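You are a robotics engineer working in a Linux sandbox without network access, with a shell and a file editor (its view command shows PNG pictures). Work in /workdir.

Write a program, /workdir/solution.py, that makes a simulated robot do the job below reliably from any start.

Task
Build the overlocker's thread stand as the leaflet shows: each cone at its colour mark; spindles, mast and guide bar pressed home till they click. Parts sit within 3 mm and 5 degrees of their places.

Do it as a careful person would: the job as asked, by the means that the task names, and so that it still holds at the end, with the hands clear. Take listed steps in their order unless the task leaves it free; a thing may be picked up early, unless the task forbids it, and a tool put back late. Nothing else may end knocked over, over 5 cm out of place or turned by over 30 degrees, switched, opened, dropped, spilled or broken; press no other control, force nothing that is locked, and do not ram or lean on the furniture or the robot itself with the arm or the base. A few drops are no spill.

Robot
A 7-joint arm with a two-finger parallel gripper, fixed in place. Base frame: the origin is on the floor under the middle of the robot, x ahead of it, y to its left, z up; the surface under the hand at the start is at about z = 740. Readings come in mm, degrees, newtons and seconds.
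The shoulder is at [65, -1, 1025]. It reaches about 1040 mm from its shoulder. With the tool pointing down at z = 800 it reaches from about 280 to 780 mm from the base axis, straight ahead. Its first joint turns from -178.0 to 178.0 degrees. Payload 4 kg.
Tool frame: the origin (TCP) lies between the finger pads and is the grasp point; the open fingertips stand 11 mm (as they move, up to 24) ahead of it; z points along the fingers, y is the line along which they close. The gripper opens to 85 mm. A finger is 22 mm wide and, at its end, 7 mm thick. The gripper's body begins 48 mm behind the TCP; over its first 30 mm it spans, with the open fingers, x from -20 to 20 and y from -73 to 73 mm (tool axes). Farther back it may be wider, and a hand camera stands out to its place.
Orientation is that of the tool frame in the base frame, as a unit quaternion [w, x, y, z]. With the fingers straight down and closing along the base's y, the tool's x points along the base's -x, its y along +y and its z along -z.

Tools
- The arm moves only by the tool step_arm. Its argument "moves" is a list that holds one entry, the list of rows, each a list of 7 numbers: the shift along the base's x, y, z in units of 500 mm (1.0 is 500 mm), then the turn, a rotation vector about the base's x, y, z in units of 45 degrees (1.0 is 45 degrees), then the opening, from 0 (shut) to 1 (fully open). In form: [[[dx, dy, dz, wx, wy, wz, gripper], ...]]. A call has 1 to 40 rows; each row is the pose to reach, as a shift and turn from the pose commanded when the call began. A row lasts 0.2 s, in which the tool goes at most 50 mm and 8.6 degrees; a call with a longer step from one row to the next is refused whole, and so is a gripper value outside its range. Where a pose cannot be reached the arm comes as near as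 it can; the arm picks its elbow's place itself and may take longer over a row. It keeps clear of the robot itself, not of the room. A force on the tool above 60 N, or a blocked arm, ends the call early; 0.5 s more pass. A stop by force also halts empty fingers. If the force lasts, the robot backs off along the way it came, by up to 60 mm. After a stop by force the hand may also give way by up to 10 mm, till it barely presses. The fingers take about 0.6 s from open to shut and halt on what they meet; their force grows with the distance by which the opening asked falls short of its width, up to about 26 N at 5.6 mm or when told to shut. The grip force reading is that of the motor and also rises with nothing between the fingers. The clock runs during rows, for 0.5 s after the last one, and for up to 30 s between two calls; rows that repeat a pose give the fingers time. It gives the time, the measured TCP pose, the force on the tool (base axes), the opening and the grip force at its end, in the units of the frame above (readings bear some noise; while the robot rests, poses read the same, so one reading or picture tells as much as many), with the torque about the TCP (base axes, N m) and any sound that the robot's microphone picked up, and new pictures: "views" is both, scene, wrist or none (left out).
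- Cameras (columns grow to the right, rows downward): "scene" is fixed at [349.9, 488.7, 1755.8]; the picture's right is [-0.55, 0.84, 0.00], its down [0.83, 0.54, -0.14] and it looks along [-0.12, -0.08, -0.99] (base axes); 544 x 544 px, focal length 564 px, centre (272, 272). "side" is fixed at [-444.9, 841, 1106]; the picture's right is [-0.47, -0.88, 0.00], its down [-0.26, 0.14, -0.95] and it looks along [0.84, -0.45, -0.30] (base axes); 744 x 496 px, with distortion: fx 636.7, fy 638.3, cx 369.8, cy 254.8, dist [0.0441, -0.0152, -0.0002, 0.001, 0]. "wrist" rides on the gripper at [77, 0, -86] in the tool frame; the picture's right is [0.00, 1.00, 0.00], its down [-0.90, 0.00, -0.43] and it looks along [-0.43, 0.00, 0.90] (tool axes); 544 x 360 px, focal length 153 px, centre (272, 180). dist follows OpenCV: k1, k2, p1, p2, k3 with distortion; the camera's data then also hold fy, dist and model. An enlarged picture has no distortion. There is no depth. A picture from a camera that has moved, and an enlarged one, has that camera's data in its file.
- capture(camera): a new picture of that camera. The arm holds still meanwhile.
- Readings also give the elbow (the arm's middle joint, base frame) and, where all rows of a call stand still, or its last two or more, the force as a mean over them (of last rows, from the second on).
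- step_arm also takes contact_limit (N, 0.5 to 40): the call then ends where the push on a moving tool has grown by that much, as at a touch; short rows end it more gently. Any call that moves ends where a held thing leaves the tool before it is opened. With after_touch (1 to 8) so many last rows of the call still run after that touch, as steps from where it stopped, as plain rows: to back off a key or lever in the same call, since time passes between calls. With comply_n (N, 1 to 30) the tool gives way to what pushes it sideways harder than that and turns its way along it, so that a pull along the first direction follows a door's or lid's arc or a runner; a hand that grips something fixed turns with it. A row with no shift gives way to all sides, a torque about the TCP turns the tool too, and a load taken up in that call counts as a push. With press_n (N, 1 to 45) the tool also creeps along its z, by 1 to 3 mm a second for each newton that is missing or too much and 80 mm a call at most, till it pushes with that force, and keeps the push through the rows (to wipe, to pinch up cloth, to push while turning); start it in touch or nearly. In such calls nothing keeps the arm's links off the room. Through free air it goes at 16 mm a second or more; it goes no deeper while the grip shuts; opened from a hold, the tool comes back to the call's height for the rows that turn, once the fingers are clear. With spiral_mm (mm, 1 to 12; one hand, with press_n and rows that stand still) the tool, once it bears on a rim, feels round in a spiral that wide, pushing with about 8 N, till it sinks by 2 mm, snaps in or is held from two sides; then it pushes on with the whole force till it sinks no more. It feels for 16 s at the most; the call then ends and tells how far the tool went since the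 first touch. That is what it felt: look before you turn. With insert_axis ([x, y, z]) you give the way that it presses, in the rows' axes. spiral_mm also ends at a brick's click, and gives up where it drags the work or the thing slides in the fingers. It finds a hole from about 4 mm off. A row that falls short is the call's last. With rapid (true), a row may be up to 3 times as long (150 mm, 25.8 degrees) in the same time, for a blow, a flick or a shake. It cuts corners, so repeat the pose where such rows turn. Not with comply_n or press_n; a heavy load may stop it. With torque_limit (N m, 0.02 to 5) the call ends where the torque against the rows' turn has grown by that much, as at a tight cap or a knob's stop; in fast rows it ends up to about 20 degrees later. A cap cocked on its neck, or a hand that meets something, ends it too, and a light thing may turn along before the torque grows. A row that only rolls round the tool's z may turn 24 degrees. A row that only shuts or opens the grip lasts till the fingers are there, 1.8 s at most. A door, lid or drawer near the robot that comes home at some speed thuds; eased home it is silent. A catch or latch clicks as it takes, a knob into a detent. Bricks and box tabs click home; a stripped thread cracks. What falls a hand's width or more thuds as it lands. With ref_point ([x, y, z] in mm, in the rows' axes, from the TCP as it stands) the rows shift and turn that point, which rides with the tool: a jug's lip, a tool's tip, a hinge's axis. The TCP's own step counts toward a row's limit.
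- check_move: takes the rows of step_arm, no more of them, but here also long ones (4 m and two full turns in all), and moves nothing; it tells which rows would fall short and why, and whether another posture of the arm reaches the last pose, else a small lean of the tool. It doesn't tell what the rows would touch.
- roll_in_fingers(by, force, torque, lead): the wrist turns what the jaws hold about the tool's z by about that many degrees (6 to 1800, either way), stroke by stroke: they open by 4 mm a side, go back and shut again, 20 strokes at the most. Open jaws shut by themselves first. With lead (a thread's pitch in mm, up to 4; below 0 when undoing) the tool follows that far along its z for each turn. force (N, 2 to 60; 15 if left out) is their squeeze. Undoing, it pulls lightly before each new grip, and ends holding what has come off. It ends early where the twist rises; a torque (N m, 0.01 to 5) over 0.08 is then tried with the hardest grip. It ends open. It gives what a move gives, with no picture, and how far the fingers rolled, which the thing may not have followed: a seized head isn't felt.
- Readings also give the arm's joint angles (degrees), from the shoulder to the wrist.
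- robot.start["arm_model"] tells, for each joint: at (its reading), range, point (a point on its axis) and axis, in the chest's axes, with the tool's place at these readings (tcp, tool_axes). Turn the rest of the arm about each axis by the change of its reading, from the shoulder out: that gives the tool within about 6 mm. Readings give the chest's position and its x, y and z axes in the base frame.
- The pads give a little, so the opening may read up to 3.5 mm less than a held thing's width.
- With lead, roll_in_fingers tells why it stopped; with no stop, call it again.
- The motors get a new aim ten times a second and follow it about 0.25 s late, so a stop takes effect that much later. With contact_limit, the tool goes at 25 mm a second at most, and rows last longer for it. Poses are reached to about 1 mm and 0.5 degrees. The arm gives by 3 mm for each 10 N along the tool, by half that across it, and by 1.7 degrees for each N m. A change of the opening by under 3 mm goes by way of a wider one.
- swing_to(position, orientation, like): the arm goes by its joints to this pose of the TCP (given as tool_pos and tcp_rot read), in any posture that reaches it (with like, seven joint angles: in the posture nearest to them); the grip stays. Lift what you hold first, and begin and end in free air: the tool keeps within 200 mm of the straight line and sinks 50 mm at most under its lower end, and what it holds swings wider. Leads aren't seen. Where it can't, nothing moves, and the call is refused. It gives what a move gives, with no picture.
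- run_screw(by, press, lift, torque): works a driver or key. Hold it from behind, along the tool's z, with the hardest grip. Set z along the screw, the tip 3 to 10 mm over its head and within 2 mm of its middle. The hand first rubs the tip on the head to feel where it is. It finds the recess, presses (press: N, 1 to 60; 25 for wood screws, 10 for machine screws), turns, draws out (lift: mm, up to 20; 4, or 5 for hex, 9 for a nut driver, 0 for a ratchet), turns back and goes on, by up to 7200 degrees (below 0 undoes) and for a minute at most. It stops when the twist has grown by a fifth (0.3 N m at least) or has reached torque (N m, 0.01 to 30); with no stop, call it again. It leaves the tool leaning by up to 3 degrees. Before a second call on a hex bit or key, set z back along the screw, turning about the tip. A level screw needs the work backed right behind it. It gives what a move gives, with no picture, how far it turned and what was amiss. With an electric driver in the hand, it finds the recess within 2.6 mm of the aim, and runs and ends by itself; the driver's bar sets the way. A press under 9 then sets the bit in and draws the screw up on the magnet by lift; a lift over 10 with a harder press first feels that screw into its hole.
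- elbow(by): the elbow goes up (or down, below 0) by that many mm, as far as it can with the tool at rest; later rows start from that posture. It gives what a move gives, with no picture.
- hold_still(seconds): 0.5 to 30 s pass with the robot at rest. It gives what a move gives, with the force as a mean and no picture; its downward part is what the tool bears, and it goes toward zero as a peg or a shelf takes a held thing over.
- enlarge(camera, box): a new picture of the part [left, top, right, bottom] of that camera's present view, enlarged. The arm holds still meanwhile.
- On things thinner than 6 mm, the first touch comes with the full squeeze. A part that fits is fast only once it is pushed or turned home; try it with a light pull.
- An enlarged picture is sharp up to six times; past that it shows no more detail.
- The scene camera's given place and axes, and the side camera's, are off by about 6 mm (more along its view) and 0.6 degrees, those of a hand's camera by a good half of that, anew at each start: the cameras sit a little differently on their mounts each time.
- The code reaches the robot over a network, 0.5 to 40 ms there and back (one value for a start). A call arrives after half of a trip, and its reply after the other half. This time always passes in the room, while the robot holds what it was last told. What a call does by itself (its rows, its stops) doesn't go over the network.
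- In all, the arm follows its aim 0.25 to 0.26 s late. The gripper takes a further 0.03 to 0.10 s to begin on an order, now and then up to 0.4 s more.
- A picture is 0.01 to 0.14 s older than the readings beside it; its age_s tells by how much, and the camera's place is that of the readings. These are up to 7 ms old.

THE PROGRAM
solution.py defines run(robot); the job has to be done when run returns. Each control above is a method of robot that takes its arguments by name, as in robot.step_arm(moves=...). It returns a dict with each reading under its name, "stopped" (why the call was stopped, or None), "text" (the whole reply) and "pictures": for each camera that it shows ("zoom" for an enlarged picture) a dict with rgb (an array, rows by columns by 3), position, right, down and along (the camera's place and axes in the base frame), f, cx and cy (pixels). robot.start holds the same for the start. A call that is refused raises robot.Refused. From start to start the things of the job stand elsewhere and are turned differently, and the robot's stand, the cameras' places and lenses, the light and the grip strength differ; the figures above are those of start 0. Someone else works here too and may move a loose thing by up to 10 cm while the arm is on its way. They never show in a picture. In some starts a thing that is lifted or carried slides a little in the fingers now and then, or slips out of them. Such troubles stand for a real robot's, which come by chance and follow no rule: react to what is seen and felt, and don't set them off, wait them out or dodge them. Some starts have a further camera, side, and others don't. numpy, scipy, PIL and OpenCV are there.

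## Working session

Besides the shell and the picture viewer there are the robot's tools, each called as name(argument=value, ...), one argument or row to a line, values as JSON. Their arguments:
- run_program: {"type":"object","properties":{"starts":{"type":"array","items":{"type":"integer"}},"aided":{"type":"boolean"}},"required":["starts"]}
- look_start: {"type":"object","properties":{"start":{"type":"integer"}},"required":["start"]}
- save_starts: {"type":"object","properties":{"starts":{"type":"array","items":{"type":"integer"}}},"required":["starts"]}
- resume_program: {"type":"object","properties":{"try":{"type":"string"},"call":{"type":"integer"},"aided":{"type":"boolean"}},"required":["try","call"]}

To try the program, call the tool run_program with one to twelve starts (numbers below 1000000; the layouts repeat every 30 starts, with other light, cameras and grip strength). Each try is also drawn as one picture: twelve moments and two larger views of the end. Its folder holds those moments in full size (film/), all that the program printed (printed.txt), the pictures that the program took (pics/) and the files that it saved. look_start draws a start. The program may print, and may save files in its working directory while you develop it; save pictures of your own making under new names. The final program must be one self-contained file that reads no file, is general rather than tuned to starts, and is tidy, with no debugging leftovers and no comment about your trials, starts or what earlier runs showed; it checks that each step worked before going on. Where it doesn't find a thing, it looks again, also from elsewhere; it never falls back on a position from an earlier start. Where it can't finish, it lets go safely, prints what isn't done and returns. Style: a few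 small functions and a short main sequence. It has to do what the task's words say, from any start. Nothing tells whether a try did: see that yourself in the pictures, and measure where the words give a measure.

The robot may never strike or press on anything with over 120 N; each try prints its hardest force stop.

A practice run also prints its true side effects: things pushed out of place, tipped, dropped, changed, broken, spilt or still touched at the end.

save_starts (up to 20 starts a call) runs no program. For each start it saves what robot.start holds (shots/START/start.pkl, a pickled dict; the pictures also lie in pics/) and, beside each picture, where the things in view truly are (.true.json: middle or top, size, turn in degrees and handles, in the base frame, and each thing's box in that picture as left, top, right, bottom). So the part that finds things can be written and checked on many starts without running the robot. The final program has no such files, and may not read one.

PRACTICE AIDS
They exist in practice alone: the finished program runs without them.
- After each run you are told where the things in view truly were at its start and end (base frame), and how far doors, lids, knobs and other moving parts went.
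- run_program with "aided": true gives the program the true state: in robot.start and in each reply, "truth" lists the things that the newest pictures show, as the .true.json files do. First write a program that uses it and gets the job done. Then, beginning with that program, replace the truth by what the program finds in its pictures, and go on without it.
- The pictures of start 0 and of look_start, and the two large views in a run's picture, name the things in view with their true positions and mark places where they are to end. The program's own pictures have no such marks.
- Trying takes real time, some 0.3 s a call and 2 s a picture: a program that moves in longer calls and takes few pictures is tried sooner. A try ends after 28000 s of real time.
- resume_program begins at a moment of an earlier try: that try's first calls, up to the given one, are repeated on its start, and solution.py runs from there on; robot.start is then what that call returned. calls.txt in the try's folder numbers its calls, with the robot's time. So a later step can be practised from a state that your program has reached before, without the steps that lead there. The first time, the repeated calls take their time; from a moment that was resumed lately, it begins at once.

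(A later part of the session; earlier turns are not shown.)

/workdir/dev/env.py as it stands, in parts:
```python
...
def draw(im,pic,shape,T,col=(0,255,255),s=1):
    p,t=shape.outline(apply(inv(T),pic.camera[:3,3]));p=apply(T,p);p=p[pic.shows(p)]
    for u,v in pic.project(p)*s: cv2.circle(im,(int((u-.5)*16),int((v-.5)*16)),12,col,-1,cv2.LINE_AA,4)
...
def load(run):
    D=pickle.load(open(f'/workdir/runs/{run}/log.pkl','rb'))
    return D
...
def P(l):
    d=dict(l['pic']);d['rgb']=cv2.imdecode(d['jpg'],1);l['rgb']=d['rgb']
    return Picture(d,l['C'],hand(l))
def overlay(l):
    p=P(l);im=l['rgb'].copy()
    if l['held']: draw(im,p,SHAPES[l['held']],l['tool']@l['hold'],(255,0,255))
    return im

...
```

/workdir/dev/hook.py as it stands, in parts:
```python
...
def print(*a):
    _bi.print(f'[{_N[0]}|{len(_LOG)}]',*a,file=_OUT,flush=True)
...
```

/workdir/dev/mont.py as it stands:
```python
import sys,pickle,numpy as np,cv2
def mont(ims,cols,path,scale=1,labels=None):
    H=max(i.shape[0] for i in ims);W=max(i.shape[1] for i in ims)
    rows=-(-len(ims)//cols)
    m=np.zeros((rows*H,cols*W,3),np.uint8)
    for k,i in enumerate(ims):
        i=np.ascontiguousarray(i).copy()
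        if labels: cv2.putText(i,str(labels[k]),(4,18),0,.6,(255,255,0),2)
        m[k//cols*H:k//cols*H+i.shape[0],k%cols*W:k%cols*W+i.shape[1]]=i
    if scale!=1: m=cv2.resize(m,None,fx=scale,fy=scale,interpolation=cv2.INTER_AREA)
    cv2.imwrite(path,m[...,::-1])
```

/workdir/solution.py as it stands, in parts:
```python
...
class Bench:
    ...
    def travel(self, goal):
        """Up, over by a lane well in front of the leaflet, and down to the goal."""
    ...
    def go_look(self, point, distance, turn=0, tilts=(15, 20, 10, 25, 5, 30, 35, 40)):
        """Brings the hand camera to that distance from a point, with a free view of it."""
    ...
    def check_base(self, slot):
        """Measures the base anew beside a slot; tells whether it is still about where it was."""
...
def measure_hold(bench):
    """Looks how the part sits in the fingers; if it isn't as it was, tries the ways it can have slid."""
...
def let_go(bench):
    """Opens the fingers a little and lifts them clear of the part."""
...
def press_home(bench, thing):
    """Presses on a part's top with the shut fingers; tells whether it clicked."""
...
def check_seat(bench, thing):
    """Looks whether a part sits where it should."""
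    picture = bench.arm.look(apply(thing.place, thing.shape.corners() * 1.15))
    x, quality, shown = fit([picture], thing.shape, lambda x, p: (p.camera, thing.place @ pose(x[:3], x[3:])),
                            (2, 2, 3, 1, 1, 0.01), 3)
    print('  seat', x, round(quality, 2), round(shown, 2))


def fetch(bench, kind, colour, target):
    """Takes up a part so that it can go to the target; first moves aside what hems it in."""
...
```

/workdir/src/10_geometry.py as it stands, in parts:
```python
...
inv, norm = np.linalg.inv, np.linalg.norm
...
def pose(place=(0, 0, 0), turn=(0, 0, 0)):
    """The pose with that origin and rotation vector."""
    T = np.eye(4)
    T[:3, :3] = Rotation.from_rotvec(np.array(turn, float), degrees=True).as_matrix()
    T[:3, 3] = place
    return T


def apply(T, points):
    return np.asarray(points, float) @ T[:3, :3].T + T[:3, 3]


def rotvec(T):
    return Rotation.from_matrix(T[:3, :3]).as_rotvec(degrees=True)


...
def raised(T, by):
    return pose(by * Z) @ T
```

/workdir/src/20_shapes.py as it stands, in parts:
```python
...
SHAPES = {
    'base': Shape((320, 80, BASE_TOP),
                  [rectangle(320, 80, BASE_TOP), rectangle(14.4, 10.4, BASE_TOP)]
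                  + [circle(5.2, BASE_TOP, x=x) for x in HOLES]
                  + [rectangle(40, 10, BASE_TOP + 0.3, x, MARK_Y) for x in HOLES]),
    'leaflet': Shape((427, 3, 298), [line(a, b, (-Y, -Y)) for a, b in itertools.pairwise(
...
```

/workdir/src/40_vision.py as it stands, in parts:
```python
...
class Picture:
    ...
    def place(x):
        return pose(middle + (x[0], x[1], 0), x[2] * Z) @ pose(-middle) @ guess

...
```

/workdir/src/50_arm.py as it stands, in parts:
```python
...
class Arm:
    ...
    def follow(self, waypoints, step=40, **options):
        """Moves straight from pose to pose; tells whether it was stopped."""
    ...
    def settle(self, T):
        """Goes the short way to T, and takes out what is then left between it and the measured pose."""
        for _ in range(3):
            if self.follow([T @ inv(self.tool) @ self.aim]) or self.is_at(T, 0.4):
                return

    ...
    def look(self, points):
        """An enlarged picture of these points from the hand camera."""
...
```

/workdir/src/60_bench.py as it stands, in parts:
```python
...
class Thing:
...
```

```bash
cd /workdir; grep -v -E 'base \[|joints|gripped' runs/012_start2/out.txt | cut -c1-170 | tail -50; echo; grep -E 'TROUBLE|SLID|!!|ASIDE' runs/012_start19/out.txt | cut -c1-200 | grep -v snap; tail -62 runs/012_start19/out.txt | head -48 | cut -c1-170
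```

```text
[275|54] STEP ('adapter', -50, None) ad ad ad ba bl co2 co0 co3 co1 ma
[277|55]   aim adapter tilt 15 w 38 14 dislike 0.0 (np.float64(0.97), array([-0.26,  0.69,  0.  ]))
[287|56]   hold [ 1.15 -1.4   0.24] [ 0.06  0.04 -0.  ] 0.96 0.96 38.0 
[293|57]   down 5 [-50.79  -0.42  31.87] [ 0.8 -1.   1.1]
[296|58]   seat [-0.73 -0.25 -0.04 -0.08 -0.03  0.  ] 0.87 1.0
[296|58] STEP ('adapter', 50, None) ad ad ba bl co2 co0 co3 co1 ma
[298|59]   aim adapter tilt 15 w 38 14 dislike 0.9 (np.float64(0.96), array([0.2 , 0.62, 0.  ]))
[309|60]   hold [-0.54 -1.02  0.  ] [ 0.02 -0.09 -0.01] 0.93 0.93 37.5 
[315|61]   down 5 [49.48 -0.07 31.95] [-0.4  0.1  0.4]
[318|62]   seat [-0.5  -0.38 -0.49 -0.11 -0.1   0.  ] 0.81 1.0
[318|62] STEP ('adapter', 124, None) ad ba bl co2 co0 co3 co1 ma
[320|63]   aim adapter tilt 10 w 38 14 dislike 1.6 (np.float64(0.98), array([0.05, 0.84, 0.  ]))
[331|64]   hold [ 0.44 -0.79 -0.24] [-0.29 -0.01 -0.06] 0.97 0.97 36.8 
[337|65]   down 5 [124.24   0.72  32.43] [-0.3  0.3 -0.1]
[340|66]   seat [ 0.18  0.34 -0.1  -0.03 -0.04 -0.  ] 0.9 1.0
[340|66] STEP ('cone', -124, 0) ba bl co2 co0 co3 co1 ma
[342|67]   aim cone tilt 15 w 44 14 dislike 0.0 (np.float64(0.95), array([ 0.07, -0.47,  0.  ]))
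[353|68]   hold [ 0.18 -1.63 -1.04] [-0.04  0.21 -0.05] 0.88 0.88 43.7 
[359|69]   down 5 [-123.58    0.4    32.94] [-0.4 -1.6  0.2]
[362|70]   seat [ 0.43 -0.08  2.83 -0.3   0.02 -0.  ] 0.88 1.0
[362|70] STEP ('cone', -50, 1) ba bl co2 co3 co1 ma
[364|71]   aim cone tilt 15 w 44 14 dislike 0.0 (np.float64(0.91), array([-1.75,  0.17,  0.  ]))
[375|72]   hold [ 1.6  -1.69 -1.08] [-0.33 -0.56 -0.12] 0.76 0.76 43.8 SLID
[380|73]   down 5 [-50.32   0.46  33.17] [ 0.5  0.6 -0.3]
[383|74]   seat [ 0.15  0.06  2.37 -0.26 -0.12 -0.  ] 0.87 1.0
[383|74] STEP ('cone', 50, 2) ba bl co2 co3 ma
[385|75]   aim cone tilt 15 w 44 14 dislike 0.0 (np.float64(0.84), array([-1.26, -0.25,  0.  ]))
[396|76]   hold [ 1.25 -0.58 -1.05] [-0.04  0.14 -0.02] 0.81 0.81 45.0 
[402|77]   down 5 [50.42 -0.82 33.31] [-0.9 -0.6  0.7]
[405|78]   seat [ 0.4  -0.98  2.6  -0.27 -0.03 -0.  ] 0.9 1.0
[405|78] STEP ('cone', 124, 3) ba bl co3 ma
[407|79]   aim cone tilt 15 w 44 14 dislike 0.0 (np.float64(0.71), array([0.81, 0.48, 0.  ]))
[418|80]   hold [ 0.1  -0.72  0.08] [-0.36  1.79 -0.11] 0.69 0.73 44.2 
[424|81]   down 5 [124.04  -0.43  32.25] [-0.3 -0.9  0.9]
[427|82]   seat [ 0.36 -2.09  2.63 -0.34 -0.08 -0.  ] 0.79 1.0
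[427|82] STEP ('mast', 0, None) ba bl ma
[429|83]   aim mast tilt 30 w 14 14 dislike 0 (np.float64(0.79), array([1.07, 0.53, 0.  ]))
[440|84]   hold [ 0.13 -1.75  2.79] [ 0.08 -0.38 -0.3 ] 0.33 0.75 14.0 SLID
[446|85]   down 5 [0.57 2.29 9.74] [-0.1 -0.3  0.3]
[447|85]   down 14 [-0.2   8.51  9.89] [-0.5  0.1  1.3]
[451|85]   pressed [  0.47   0.35 219.45] [-0.4  0.1  0.4] 0
[453|86]   seat [ 1.65 -3.03  0.97  0.23 -0.77 -0.  ] 0.49 0.8
[453|86] STEP ('bar', 0, None) ba bl
[455|87]   aim bar tilt 15 w 32 14 dislike 0.5 (np.float64(0.79), array([0.11, 0.31, 0.  ]))
[466|88]   hold [ 0.11 -0.58  0.12] [0.04 0.15 0.14] 0.84 0.84 31.8 
[472|89]   down 5 [  0.69  -0.11 244.62] [0.5 0.3 0.1]
[473|89]   down 14 [  0.21  -0.34 235.02] [0.8 0.6 0.1]
[477|89]   pressed [  0.32   0.16 -10.45] [-1.2  0.1 -0.5] 0
[479|90]   seat [-0.09  0.43 -0.34  0.04 -0.07 -0.  ] 0.27 0.97
[480|90] DONE

[56|16]   hold [-9.39 -1.08  8.2 ] [-0.16  3.06  0.01] 0.73 0.92 9.5 SLID
[265|54]   ASIDE cone 1 [-278.31 -223.77    0.  ]
[405|79] TROUBLE the base is no longer where it was
[315|62]   hold [ 1.01 -0.44 -1.48] [0.1  0.18 0.02] 0.79 0.79 44.9 
[317|63]   base [-0.38 -1.5 ] 0.94 0.19
[321|63]   down 5 [-124.78    0.28   33.69] [0.7 0.1 0.3]
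[324|64]   seat [-0.64 -0.05  2.65 -0.29 -0.02 -0.  ] 0.85 1.0
[324|64] STEP ('cone', -50, 1) ba bl co2 co3 co1 ma
[326|65]   aim cone tilt 15 w 44 14 dislike 0.0 (np.float64(0.88), array([-0.63, -1.31,  0.  ]))
[334|65]   gripped 43.9 [-0.4 -0.4 -1. ] 21.0 room 121.96888806688503
[336|65]   joints [71.2, 35.7, 12.2, 78.8, -8.3, 51.1, 1.6] turn 15
[337|66]   hold [ 1.35 -1.18 -1.01] [ 0.11 -0.36  0.01] 0.82 0.82 43.9 
[339|67]   base [0.   0.61] 1.0 0.08
[343|67]   down 5 [-50.37  -0.54  33.12] [-0.6  0.7  0.5]
[346|68]   seat [-0.48 -0.43  2.56 -0.13 -0.03 -0.  ] 0.9 1.0
[346|68] STEP ('cone', 50, 2) ba bl co2 co3 ma
[348|69]   aim cone tilt 15 w 44 14 dislike 0.4 (np.float64(0.87), array([0.1 , 0.64, 0.  ]))
[356|69]   gripped 43.8 [ 1.   0.  -0.5] 20.9 room 12.015985757601896
[358|69]   joints [66.3, 33.7, 17.0, 83.5, -9.1, 49.8, -4.0] turn 0
[359|70]   hold [ 1.03 -0.74 -0.55] [-0.06 -0.34 -0.03] 0.78 0.78 43.8 
[361|71]   base [0.   0.34] 0.97 0.07
[365|71]   down 5 [50.6  -0.19 32.9 ] [1.  1.3 0.5]
[368|72]   seat [ 0.91 -0.56  2.7  -0.27 -0.04 -0.  ] 0.88 1.0
[368|72] STEP ('cone', 124, 3) ba bl co3 ma
[370|73]   aim cone tilt 30 w 44 14 dislike 3.6 (np.float64(0.97), array([-0.54,  0.49,  0.  ]))
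[378|73]   gripped 44.5 [-0.1  0.6  0. ] 20.9 room 11.514600373549598
[380|73]   joints [9.8, 37.5, -39.9, 91.9, 1.6, 37.6, 48.6] turn 45
[381|74]   hold [-0.72 -1.94  0.38] [ 0.12 -1.58  0.01] 0.98 0.98 44.5 
[383|75]   base [0.09 0.64] 0.81 0.08
[387|75]   down 5 [123.64   0.97  31.36] [ 0.2 -0.1 -0.4]
[390|76]   seat [-0.84  3.14 -1.    0.58  0.31 -0.  ] 1.0 1.0
[390|76] STEP ('mast', 0, None) ba bl ma
[392|77]   aim mast tilt 30 w 14 14 dislike 0 (np.float64(0.77), array([0.68, 2.41, 0.  ]))
[400|77]   gripped 14.1 [0.  0.2 0.2] 21.0 room 6.374380200016844
[402|77]   joints [57.8, 25.4, -20.5, 128.2, 129.9, 43.9, -148.8] turn 0
[403|78]   hold [-0.08 -0.77 -0.33] [0.15 0.1  0.12] 0.79 0.79 14.1 
[405|79]   base [-0.  0.] 0.0 0.02
[405|79] TROUBLE the base is no longer where it was
[405|79]   recover 14.1 [  2.   -23.34 215.44] None
[407|80] Traceback (most recent call last):
  File "solution.py", line 1064, in build
    build_in(bench, *step)
    ~~~~~~~~^^^^^^^^^^^^^^
  File "solution.py", line 1023, in build_in
    clicked = insert(bench, slot)
  File "solution.py", line 942, in insert
    raise Trouble('the base is no longer where it was')
<run_path>.Trouble: the base is no longer where it was

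During handling of the above exception, another exception occurred:
```

View /workdir/runs/012_start2/film.png

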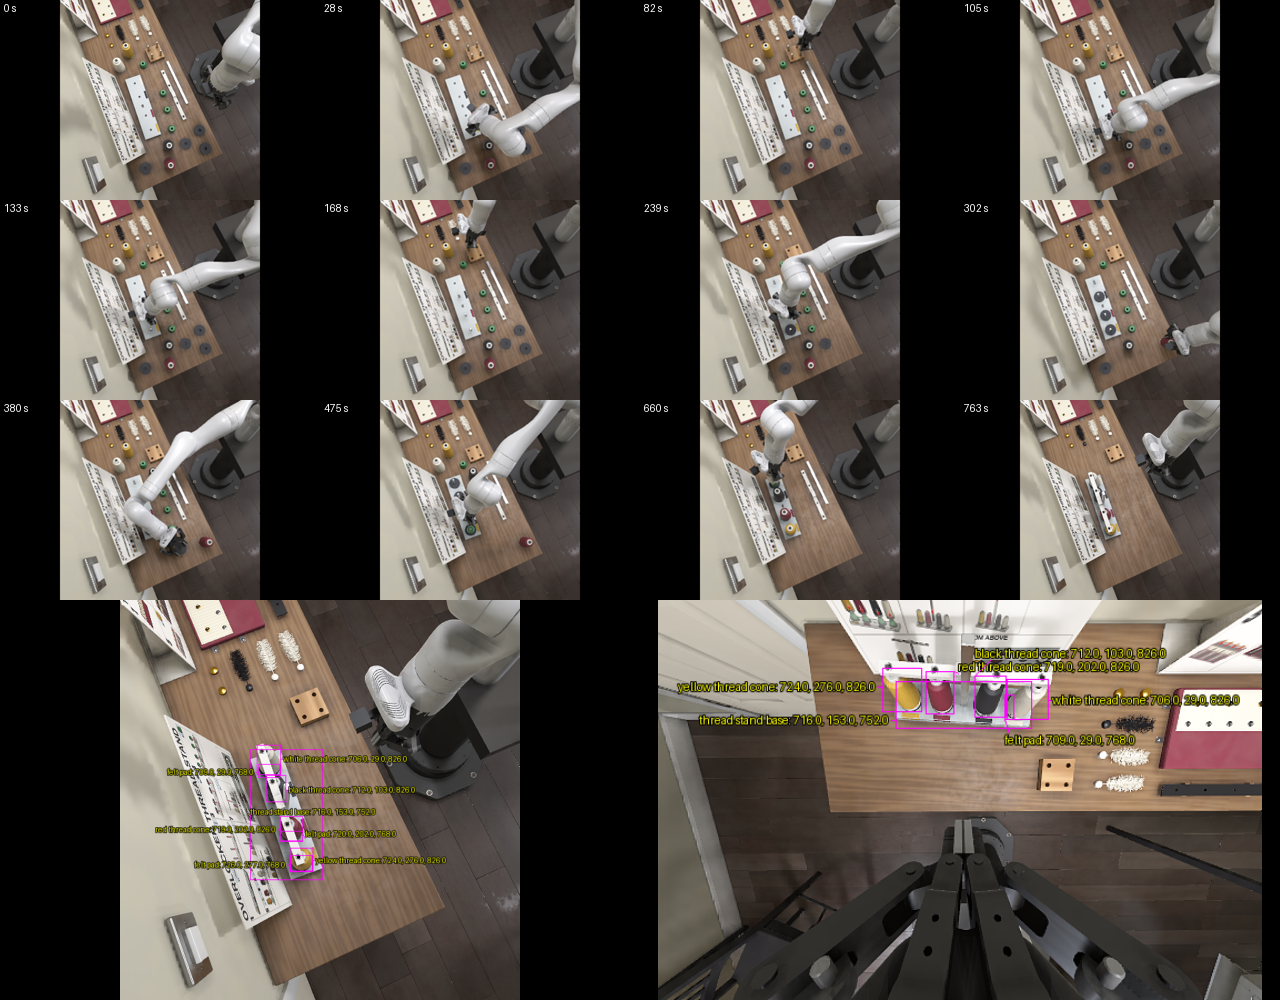

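```bash
cd /workdir && sed -n 1,32p runs/012_start19/out.txt | cut -c1-170; tail -22 runs/012_start2/out.txt | cut -c1-200 | head -12; cat > dev/show.py <<'E'
from env import *
run=sys.argv[1];D=load(run);L=D['log'];idx=[int(a) for a in sys.argv[2:]]
mont([overlay(L[i]) for i in idx],3 if len(idx)>4 else 2,'/workdir/pics/show.png',labels=[f"{i} {L[i]['tag']}" for i in idx])
E
cd dev; python3 show.py 012_start2 82 83 84 85 87 89
```

```text
[13|5]   leaflet 0.3092982
[13|5] [-2.5 59.3  0. ] [371.08 516.76 740.16]
[23|10] STEP ('spindle', -124, None) ad ad ad ad ba bl co2 co3 co1 co0 ma pa pa pa pa sp sp sp sp
[25|11]   aim spindle tilt 15 w 10 14 dislike 0.9 (np.float64(0.67), array([-1.02, -0.47,  0.  ]))
[33|11]   gripped 10.1 [ 1.2 -3.  -0.4] 20.8 room 13.863620885139934
[35|11]   joints [103.9, 64.4, 77.4, 80.7, -67.0, 68.7, 17.5] turn 0
[36|12]   hold [ 0.41 -0.53  0.02] [-0.11  0.12 -0.04] 0.85 0.85 10.1 
[38|13]   base [-0.35 -0.83] 0.99 0.34
[42|13]      !! step_arm heard: snap
[42|13]   down 5 [-124.2    -0.29   11.98] [ 1.   0.8 -0.8]
[45|14]   seat [ 0.21 -1.3  -0.05 -0.85 -0.04 -0.  ] 0.91 1.0
[45|14] STEP ('spindle', -50, None) ad ad ad ad ba bl co2 co3 co1 co0 ma pa pa pa pa sp sp sp
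[47|15]   aim spindle tilt 10 w 10 14 dislike 0.8 (np.float64(0.79), array([0.66, 0.27, 0.  ]))
[53|15]   gripped 9.5 [ 0.7 -0.8  0. ] 21.4 room 10.329580388717773
[55|15]   joints [100.1, 64.8, 76.1, 74.2, -64.3, 75.0, 14.2] turn 0
[56|16]   hold [-9.39 -1.08  8.2 ] [-0.16  3.06  0.01] 0.73 0.92 9.5 SLID
[58|17]   base [0.1  0.23] 0.94 0.42
[62|17]   down 5 [-50.39   0.06  15.07] [ 0.  -0.9  0.1]
[63|17]   down 14 [-50.77   0.54  14.94] [-1.3  0.3  0.9]
[67|17]   pressed [ 1.28 -0.75 43.54] [-0.4  0.2  0.5] 0
[69|18]   seat [-0.33 -0.73 -0.12  0.16 -0.7   0.  ] 0.27 1.0
[69|18] STEP ('spindle', 50, None) ad ad ad ad ba bl co2 co3 co1 co0 ma pa pa pa pa sp sp
[71|19]   aim spindle tilt 10 w 10 14 dislike 0.8 (np.float64(0.81), array([-0.42, -0.41,  0.  ]))
[79|19]   gripped 9.8 [ 0.4 -0.9  0.4] 20.7 room 19.277728730816985
[81|19]   joints [87.2, 59.5, 73.6, 86.0, -63.3, 69.7, 36.6] turn 0
[82|20]   hold [-0.26 -1.07 -0.32] [-0.03  0.34 -0.01] 0.8 0.8 9.8 
[84|21]   base [-0.01  0.44] 0.9 0.43
[88|21]      !! step_arm heard: snap
[88|21]   down 5 [49.74 -0.1  12.18] [ 3.3  1.2 -2. ]
[91|22]   seat [-0.48 -1.43 -0.19 -0.98 -0.07  0.  ] 0.9 1.0
[91|22] STEP ('spindle', 124, None) ad ad ad ad ba bl co2 co3 co1 co0 ma pa pa pa pa sp
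[93|23]   aim spindle tilt 10 w 10 14 dislike 0.8 (np.float64(0.87), array([0.36, 0.67, 0.  ]))
[427|82]   seat [ 0.36 -2.09  2.63 -0.34 -0.08 -0.  ] 0.79 1.0
[427|82] STEP ('mast', 0, None) ba bl ma
[429|83]   aim mast tilt 30 w 14 14 dislike 0 (np.float64(0.79), array([1.07, 0.53, 0.  ]))
[437|83]   gripped 14.0 [0.7 0.  0. ] 20.0 room 6.374380200016503
[439|83]   joints [15.2, 31.4, -16.3, 114.7, 122.1, 40.0, -139.6] turn 0
[440|84]   hold [ 0.13 -1.75  2.79] [ 0.08 -0.38 -0.3 ] 0.33 0.75 14.0 SLID
[442|85]   base [-0.57 -0.84] 1.0 0.03
[446|85]   down 5 [0.57 2.29 9.74] [-0.1 -0.3  0.3]
[447|85]   down 14 [-0.2   8.51  9.89] [-0.5  0.1  1.3]
[451|85]   pressed [  0.47   0.35 219.45] [-0.4  0.1  0.4] 0
[453|86]   seat [ 1.65 -3.03  0.97  0.23 -0.77 -0.  ] 0.49 0.8
[453|86] STEP ('bar', 0, None) ba bl
```

View /workdir/pics/show.png

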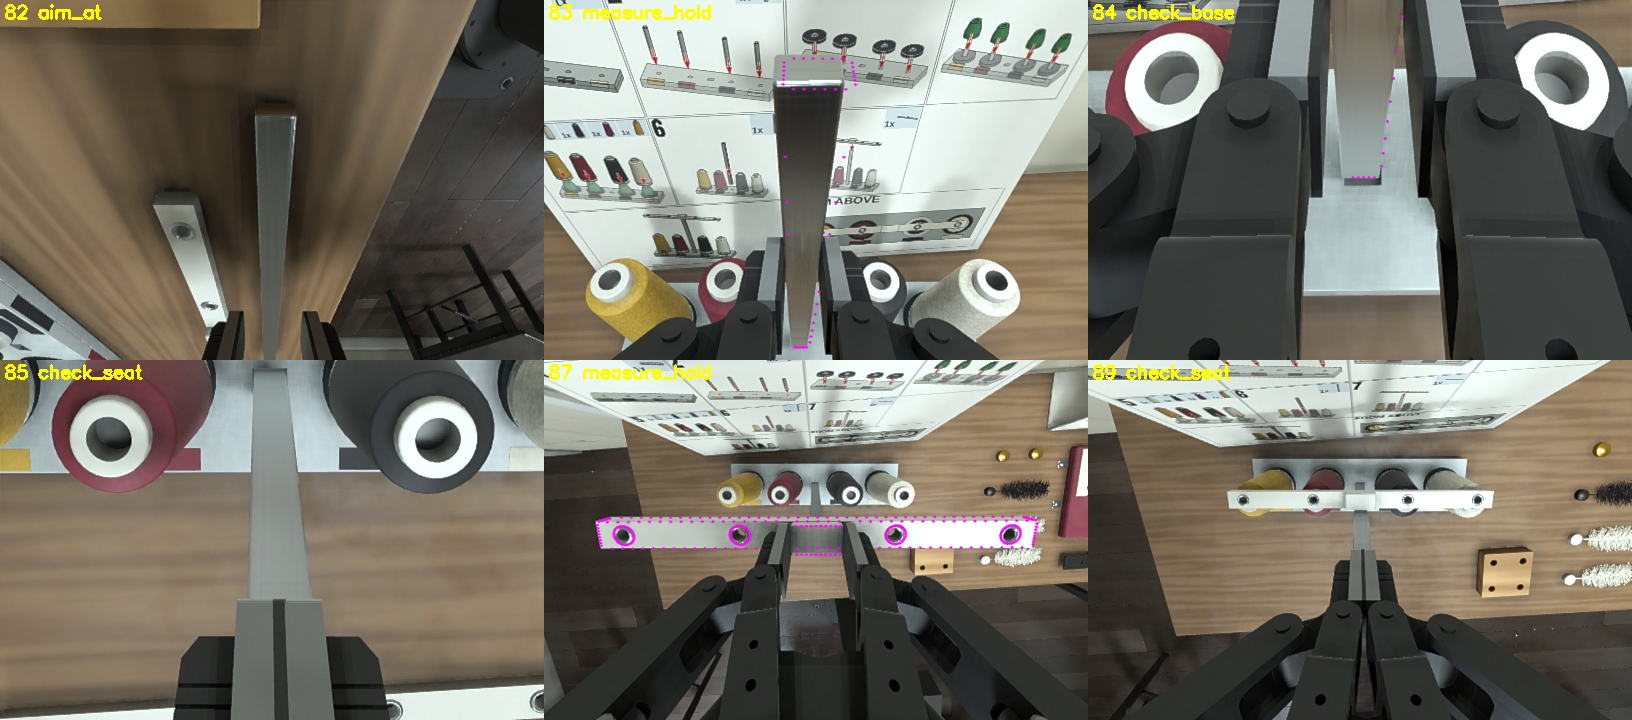

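```bash
cd /workdir/dev; cat > t1.py <<'E'
from env import *
L=load('012_start19')['log']
ims=[]
for i in (11,15,16,19):
    l=L[i];p=P(l);im=cv2.resize(l['rgb'],None,fx=1.5,fy=1.5,interpolation=cv2.INTER_CUBIC)
    draw(im,p,SHAPES['spindle'],l['tool']@l['hold'],(255,0,255),1.5)
    if i==15: draw(im,p,SHAPES['spindle'],l['tool']@L[16]['hold'],(0,255,0),1.5)
    ims.append(im)
    for t in l['truth'] or []:
        if t['name']=='spindle': print(i,apply(inv(l['tool']),t['centre']),apply(l['hold'],37*Z))
mont(ims,2,'/workdir/pics/show.png')
E
python3 t1.py; sed -n '440,448p' ../runs/012_start2/calls.txt | cut -c1-400
```

```text
11 [-208.37  303.67   23.93] [-3.56 -0.12 27.54]
11 [-161.88  302.98   36.16] [-3.56 -0.12 27.54]
11 [-207.71  351.75   24.13] [-3.56 -0.12 27.54]
15 [-2.39 -0.24 26.89] [-2.91  0.18 26.43]
15 [-159.18  302.65   50.83] [-2.91  0.18 26.43]
15 [-205.78  351.47   42.57] [-2.91  0.18 26.43]
16 [-2.77  0.7  26.76] [-10.89  -0.83  34.75]
16 [-163.29  266.51   47.72] [-10.89  -0.83  34.75]
16 [-210.2   315.39   41.85] [-10.89  -0.83  34.75]
19 [ -72.57 -136.59   85.35] [-2.84  0.77 27.06]
19 [-1.54  0.26 26.63] [-2.84  0.77 27.06]
19 [-205.7   178.09   43.19] [-2.84  0.77 27.06]
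440 691.4 s enlarge
441 698.9 s step_arm
442 699.0 s enlarge
443 700.0 s step_arm
444 700.9 s step_arm
445 701.8 s step_arm
446 705.9 s step_arm
447 708.9 s step_arm
448 710.0 s step_arm
```

View /workdir/pics/show.png

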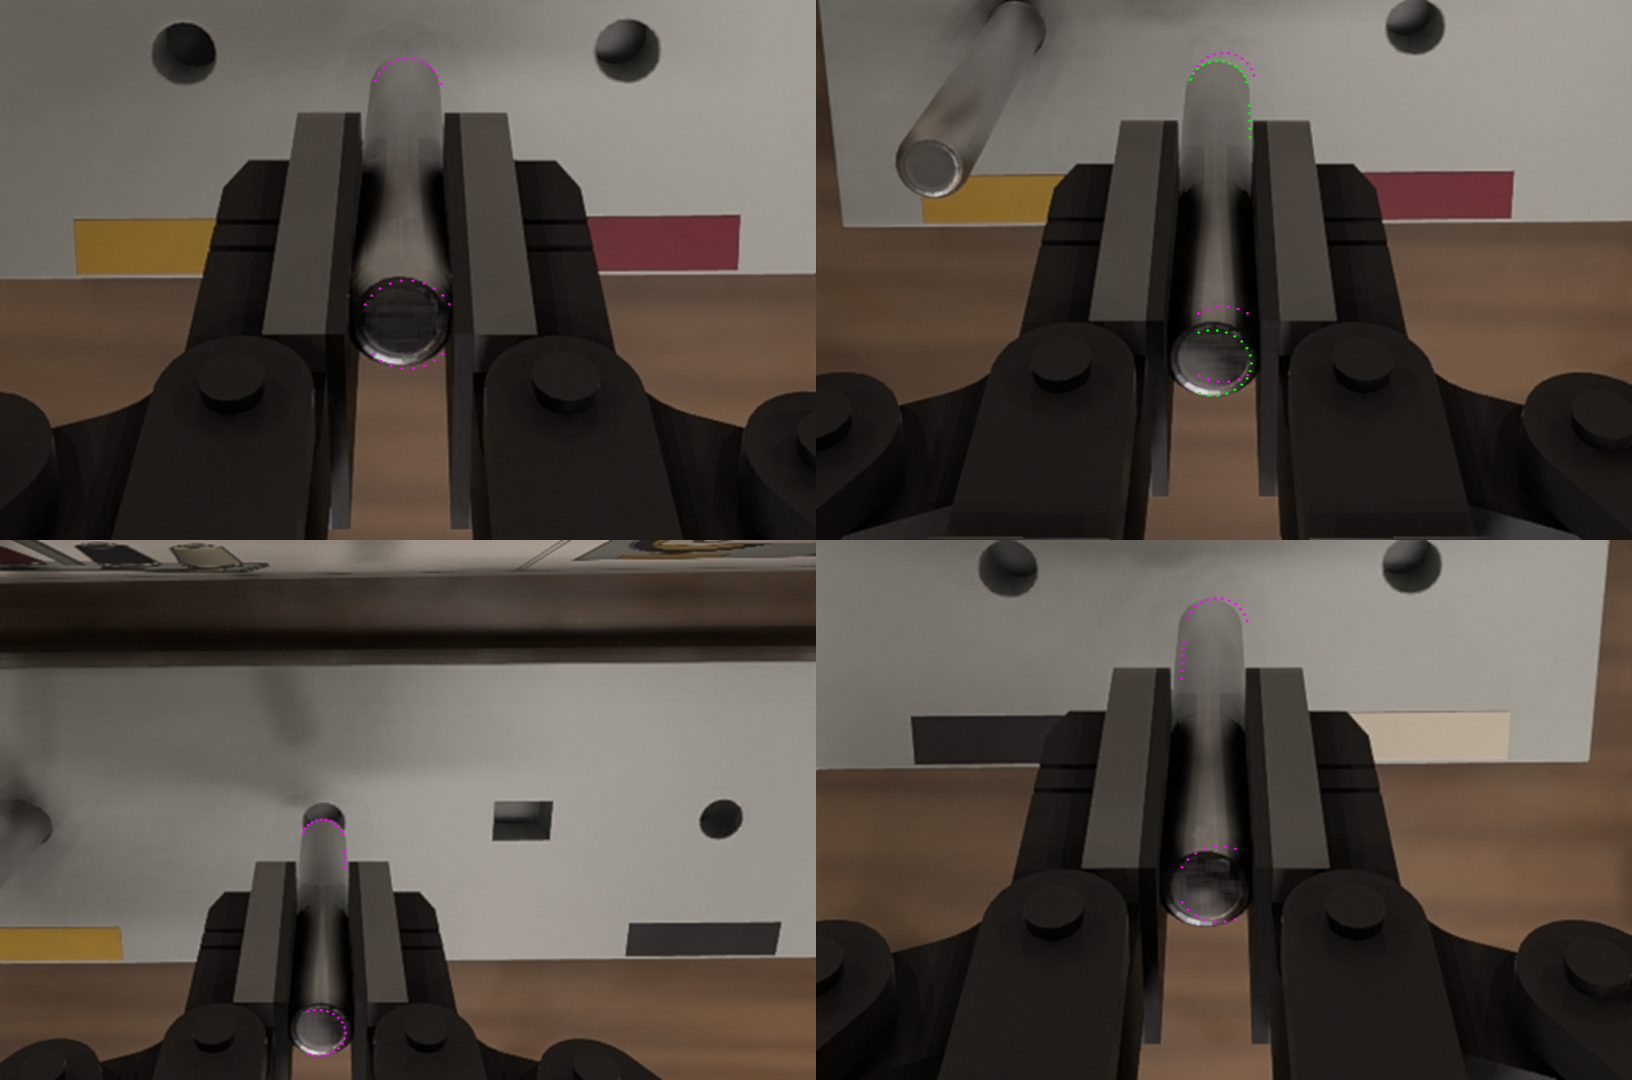

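```bash
cd /workdir; cat > dev/e1.py <<'E'
def exp(arm,b):
    b.held=Thing('mast',pose());b.held_width=14;arm.opening=0
    def at(h,x=0,y=0): return b.base.place@pose((x,y,h))@inv(b.hold)
    def rep(tag):
        F=inv(b.base.place)@arm.tool@b.hold
        A=inv(b.base.place)@arm.aim@b.hold
        R=b.base.place[:3,:3]
        print(tag,'aim',A[:3,3],'foot',F[:3,3],rotvec(F),'F',arm.force@R,'M',np.array(arm.reply['moment'])@R,arm.width,arm.clicks)
    arm.settle(at(28));rep('start')
    for k in range(22):
        arm.follow([raised(arm.aim,-1.5)]*2);rep(k)
        if k in (5,12): arm.look(apply(b.base.place,[(-30,-30,24),(30,30,24),(0,0,262)]))
        if norm(arm.force)>18 or arm.clicks: break
    arm.look(apply(b.base.place,[(-30,-30,24),(30,30,24),(0,0,262)]))
E
python3 dev/res.py 012_start2 85 dev/e1.py; grep -n SLID runs/00[6-9]*/out.txt | head; grep -h ' hold' runs/00[78]*/out.txt | cut -c1-120 | head -30
```

```text
(no output)
```

resume_program(
  try="012_start2",
  call=442,
)

```text
start 2: the program ran to its end; ended at 727 s after 28 calls; force stops 0; side effects: none; picture: runs/013_start2/film.png
truly, at the start (base frame, mm): thread stand base middle [716.0, 153.0, 752.0], turned -94.0 degrees; felt pad middle [517.0, 464.0, 744.0], turned 99.0 degrees; cone adapter middle [629.0, 312.0, 757.0], turned 79.0 degrees; yellow thread cone middle [677.0, -138.0, 794.0], turned 101.0 degrees; felt pad middle [819.0, 432.0, 744.0], turned -160.0 degrees; cone adapter middle [611.0, 217.0, 757.0], turned 75.0 degrees; red thread cone middle [704.0, 455.0, 794.0], turned 123.0 degrees; felt pad middle [596.0, 404.0, 744.0], turned 89.0 degrees; cone adapter middle [630.0, -51.0, 757.0], turned -65.0 degrees; black thread cone middle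 [676.0, 376.0, 794.0], turned 90.0 degrees; felt pad middle [505.0, 373.0, 744.0], turned 16.0 degrees; cone adapter middle [596.0, 130.0, 757.0], turned -82.0 degrees; white thread cone middle [747.0, -84.0, 794.0], turned 91.0 degrees; spindle middle [526.0, -61.0, 781.0], turned 90.0 degrees; spindle middle [574.0, -61.0, 781.0], turned 90.0 degrees; spindle middle [526.0, -109.0, 781.0], turned 90.0 degrees
truly, at the end (base frame, mm): thread stand base middle [716.0, 153.0, 752.0], turned -94.0 degrees; felt pad middle [720.0, 203.0, 768.0], turned 80.0 degrees; cone adapter middle [629.0, 312.0, 757.0], turned 79.0 degrees; yellow thread cone middle [677.0, -138.0, 794.0], turned 101.0 degrees; felt pad middle [626.0, 420.0, 744.0], turned -26.0 degrees; cone adapter middle [611.0, 217.0, 757.0], turned 75.0 degrees; red thread cone middle [718.0, 203.0, 826.0], turned 54.0 degrees; felt pad middle [713.0, 103.0, 768.0], turned 19.0 degrees; cone adapter middle [630.0, -51.0, 757.0], turned -65.0 degrees; black thread cone middle [711.0, 103.0, 826.0], turned 17.0 degrees; felt pad middle [726.0, 276.0, 768.0], turned -59.0 degrees; cone adapter middle [596.0, 130.0, 757.0], turned -82.0 degrees; white thread cone middle [704.0, 27.0, 818.0], turned 106.0 degrees; spindle middle [725.0, 276.0, 789.0], turned 94.0 degrees; spindle middle [720.0, 203.0, 789.0], turned 92.0 degrees; spindle middle [713.0, 103.0, 789.0], turned 99.0 degrees
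```

```bash
cd /workdir; cat runs/013_start2/out.txt | cut -c1-200 | head -30; cd dev;  python3 show.py 013_start2 0 1 2
```

```text
[3|0] start aim [ 0.15 -0.4  28.21] foot [-0.84  0.09 28.23] [-0.15  0.12  0.02] F [-0.25 -0.72  1.  ] M [-0.    0.01 -0.01] 0.0 0
[4|0] 0 aim [ 0.15 -0.4  26.71] foot [-0.85  0.29 25.73] [-0.15  0.12  0.02] F [0.07 0.41 0.9 ] M [-0.01  0.01  0.  ] 0.0 0
[5|0] 1 aim [ 0.15 -0.4  25.21] foot [-1.05  0.28 24.93] [-0.15  0.12  0.02] F [-0.71  0.15 -0.1 ] M [0.02 0.04 0.04] 0.0 0
[6|0] 2 aim [ 0.15 -0.4  23.71] foot [-0.84  0.19 23.93] [-0.15  0.12  0.02] F [-0.02  0.3   0.2 ] M [0.04 0.01 0.02] 0.0 0
[7|0] 3 aim [ 0.15 -0.4  22.21] foot [-0.77  0.5  21.73] [-0.15  0.12  0.02] F [0.3  0.02 0.7 ] M [ 0.   -0.04 -0.02] 0.0 0
[8|0] 4 aim [ 0.15 -0.4  20.71] foot [-0.97  0.7  20.68] [-0.05  0.13  0.03] F [-0.3  -0.02  1.  ] M [ 0.01 -0.04  0.02] 0.0 0
[9|0] 5 aim [ 0.15 -0.4  19.21] foot [-0.88  0.91 18.68] [-0.05  0.13  0.03] F [ 0.11 -0.09  1.2 ] M [ 0.02 -0.01  0.01] 0.0 0
[11|1] 6 aim [ 0.15 -0.4  17.71] foot [-0.88  0.81 17.68] [-0.05  0.13  0.03] F [ 0.09  0.11 -1.1 ] M [ 0.02 -0.01  0.01] 0.0 0
[12|1] 7 aim [ 0.15 -0.4  16.21] foot [-0.16  0.56 15.58] [-0.05  0.13  0.03] F [-0.36  0.88 -0.2 ] M [-0.    0.03  0.03] 0.0 0
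[13|1] 8 aim [ 0.15 -0.4  14.71] foot [-0.78  0.81 14.68] [-0.05  0.13  0.03] F [-1.16  0.82 -0.3 ] M [-0.01 -0.01  0.  ] 0.0 0
[14|1] 9 aim [ 0.15 -0.4  13.21] foot [ 0.05  0.47 12.58] [-0.05  0.13  0.03] F [-0.38 -0.33  0.  ] M [-0.01 -0.02  0.  ] 0.0 0
[15|1] 10 aim [ 0.15 -0.4  11.71] foot [ 0.04  0.57 11.48] [-0.05  0.13  0.03] F [-0.57  0.96  0.1 ] M [-0.01 -0.03  0.01] 0.0 0
[16|1] 11 aim [ 0.15 -0.4  10.21] foot [-0.06  0.56 10.38] [-0.05  0.13  0.03] F [-0.56 -0.64 -0.1 ] M [-0.    0.01  0.  ] 0.0 0
[17|1] 12 aim [ 0.15 -0.4   8.71] foot [0.14 0.68 8.18] [-0.05  0.13  0.03] F [-0.53  0.46 -0.1 ] M [0.01 0.03 0.01] 0.0 0
[19|2] 13 aim [ 0.15 -0.4   7.21] foot [0.03 0.77 7.28] [-0.05  0.13  0.03] F [-0.45 -0.73  0.6 ] M [ 0.01  0.02 -0.02] 0.0 0
[20|2] 14 aim [ 0.15 -0.4   5.71] foot [-0.05  0.46  4.98] [-0.05  0.13  0.03] F [-0.48 -0.33 -0.2 ] M [ 0.03  0.   -0.03] 0.0 0
[21|2] 15 aim [ 0.15 -0.4   4.21] foot [-0.16  0.56  4.18] [-0.05  0.13  0.03] F [0.59 0.14 1.4 ] M [-0.    0.02  0.  ] 0.0 0
[22|2] 16 aim [ 0.15 -0.4   2.71] foot [0.04 0.67 2.28] [-0.05  0.13  0.03] F [0.26 0.62 0.  ] M [-0.04 -0.01  0.01] 0.0 0
[23|2] 17 aim [ 0.15 -0.4   1.21] foot [-0.16  0.56  0.98] [-0.05  0.13  0.03] F [-0.26  0.78  0.  ] M [-0.02 -0.04  0.01] 0.0 0
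[24|2] 18 aim [ 0.15 -0.4  -0.29] foot [-0.05  0.46 -1.02] [-0.05  0.13  0.03] F [-0.48 -0.24 -0.1 ] M [0.07 0.   0.  ] 0.0 0
[25|2] 19 aim [ 0.15 -0.4  -1.79] foot [-0.26  0.65 -1.92] [-0.05  0.13  0.03] F [ 0.12 -0.29 -0.3 ] M [-0.02  0.01  0.  ] 0.0 0
[26|2] 20 aim [ 0.15 -0.4  -3.29] foot [-0.06  0.56 -4.22] [-0.05  0.13  0.03] F [ 0.26 -0.78 -0.1 ] M [0.   0.   0.03] 0.0 0
[27|2] 21 aim [ 0.15 -0.4  -4.79] foot [-0.05  0.46 -4.92] [-0.05  0.13  0.03] F [ 0.01 -0.1  -0.7 ] M [ 0.01 -0.01  0.02] 0.0 0
```

View /workdir/pics/show.png

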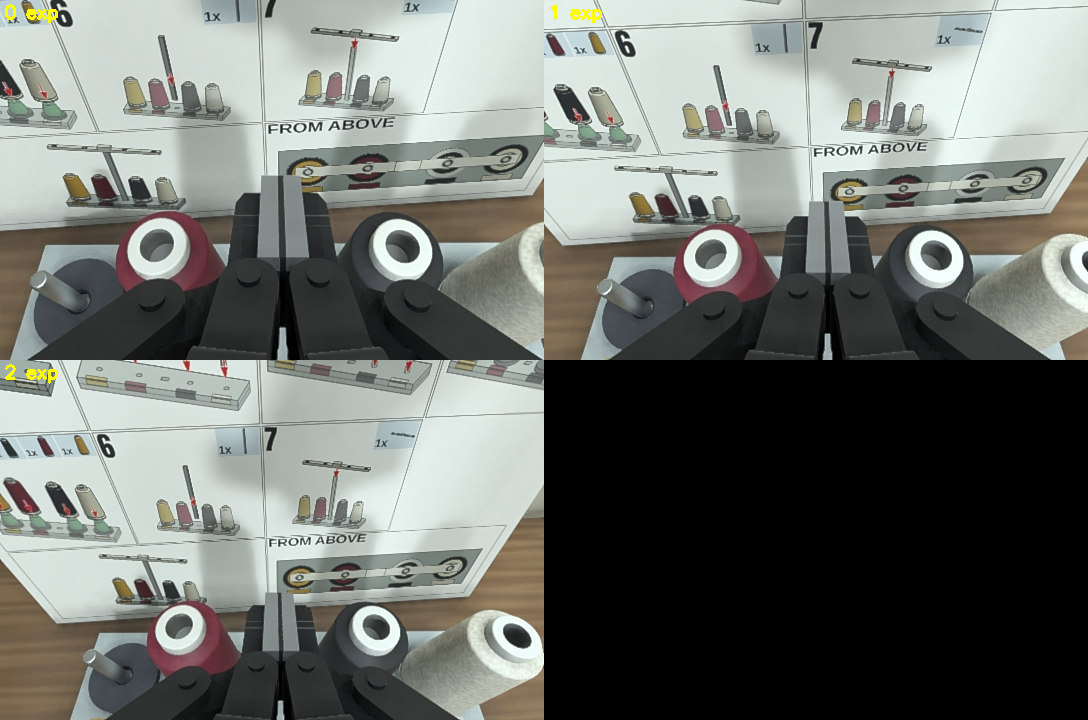

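```bash
cd /workdir; cat > dev/e1.py <<'E'
def build(b):
    arm=b.arm
    fetch(b,'mast',None,b.base.place@pose((0,0,12)))
    def at(h,x=0,y=0): return b.base.place@pose((x,y,h))@inv(b.hold)
    b.travel(at(54,0,-20));measure_hold(b)
    arm.follow([at(54),at(34)]);b.check_base(0)
    def rep(tag):
        F=inv(b.base.place)@arm.tool@b.hold
        A=inv(b.base.place)@arm.aim@b.hold
        R=b.base.place[:3,:3]
        print(tag,'aim',A[:3,3],'foot',F[:3,3],rotvec(F),'F',arm.force@R,'M',np.array(arm.reply['moment'])@R,arm.width,arm.clicks)
    arm.settle(at(28));rep('start')
    for k in range(30):
        arm.follow([raised(arm.aim,-1.5)]*2);rep(k)
        if k in (5,12): arm.look(apply(b.base.place,[(-30,-30,24),(30,30,24),(0,0,262)]))
        if norm(arm.force)>18 or arm.clicks: break
    arm.look(apply(b.base.place,[(-30,-30,24),(30,30,24),(0,0,262)]))
    measure_hold(b)
    thing=b.held;thing.place=b.base.place@pose((0,0,12))
    let_go(b);thing.built=True
    check_seat(b,thing)
    press_home(b,thing)
    check_seat(b,thing)
    fetch(b,'bar',None,b.base.place@pose((0,0,252)))
    b.travel(at(292));measure_hold(b)
    arm.follow([at(272)]);b.check_base(0)
    arm.settle(at(268));rep('start');arm.clicks=0
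    for k in range(30):
        arm.follow([raised(arm.aim,-1.5)]*2);rep(k)
        if norm(arm.force)>18 or arm.clicks: break
    measure_hold(b)
    thing=b.held;thing.place=arm.tool@b.hold
    let_go(b);thing.built=True
    check_seat(b,thing)
    b.go_look(b.base.middle+100*Z,400,0,(40,45,50))
    arm.look(apply(b.base.place,[(-170,-30,0),(170,30,0),(0,0,280)]))
E
cat > mk.sh <<'E'
cd /workdir; cat src/*.py $1 dev/hook.py > solution.py; python3 -m py_compile solution.py; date
E
sh mk.sh dev/e1.py
```

```text
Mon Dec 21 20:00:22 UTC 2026
```

run_program(
  starts=[2],
)

```text
start 2: the program ran to its end; ended at 171 s after 101 calls; force stops 0; side effects: none; picture: runs/014_start2/film.png
truly, at the start (base frame, mm): thread stand base middle [716.0, 153.0, 752.0], turned -94.0 degrees; felt pad middle [517.0, 464.0, 744.0], turned 99.0 degrees; cone adapter middle [629.0, 312.0, 757.0], turned 79.0 degrees; yellow thread cone middle [677.0, -138.0, 794.0], turned 101.0 degrees; felt pad middle [819.0, 432.0, 744.0], turned -160.0 degrees; cone adapter middle [611.0, 217.0, 757.0], turned 75.0 degrees; red thread cone middle [704.0, 455.0, 794.0], turned 123.0 degrees; felt pad middle [596.0, 404.0, 744.0], turned 89.0 degrees; cone adapter middle [630.0, -51.0, 757.0], turned -65.0 degrees; black thread cone middle [676.0, 376.0, 794.0], turned 90.0 degrees; felt pad middle [505.0, 373.0, 744.0], turned 16.0 degrees; cone adapter middle [596.0, 130.0, 757.0], turned -82.0 degrees; white thread cone middle [747.0, -84.0, 794.0], turned 91.0 degrees; spindle middle [526.0, -61.0, 781.0], turned 90.0 degrees; spindle middle [574.0, -61.0, 781.0], turned 90.0 degrees; spindle middle [526.0, -109.0, 781.0], turned 90.0 degrees
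truly, at the end (base frame, mm): thread stand base middle [716.0, 153.0, 752.0], turned -94.0 degrees; felt pad middle [517.0, 464.0, 744.0], turned 99.0 degrees; cone adapter middle [629.0, 312.0, 757.0], turned 79.0 degrees; yellow thread cone middle [677.0, -138.0, 794.0], turned 101.0 degrees; felt pad middle [819.0, 432.0, 744.0], turned -160.0 degrees; cone adapter middle [611.0, 217.0, 757.0], turned 75.0 degrees; red thread cone middle [704.0, 455.0, 794.0], turned 123.0 degrees; felt pad middle [596.0, 404.0, 744.0], turned 89.0 degrees; cone adapter middle [630.0, -51.0, 757.0], turned -65.0 degrees; black thread cone middle [676.0, 376.0, 794.0], turned 90.0 degrees; felt pad middle [505.0, 373.0, 744.0], turned 16.0 degrees; cone adapter middle [596.0, 130.0, 757.0], turned -82.0 degrees; white thread cone middle [747.0, -84.0, 794.0], turned 91.0 degrees; spindle middle [526.0, -61.0, 781.0], turned 90.0 degrees; spindle middle [574.0, -61.0, 781.0], turned 90.0 degrees; spindle middle [526.0, -109.0, 781.0], turned 90.0 degrees
```

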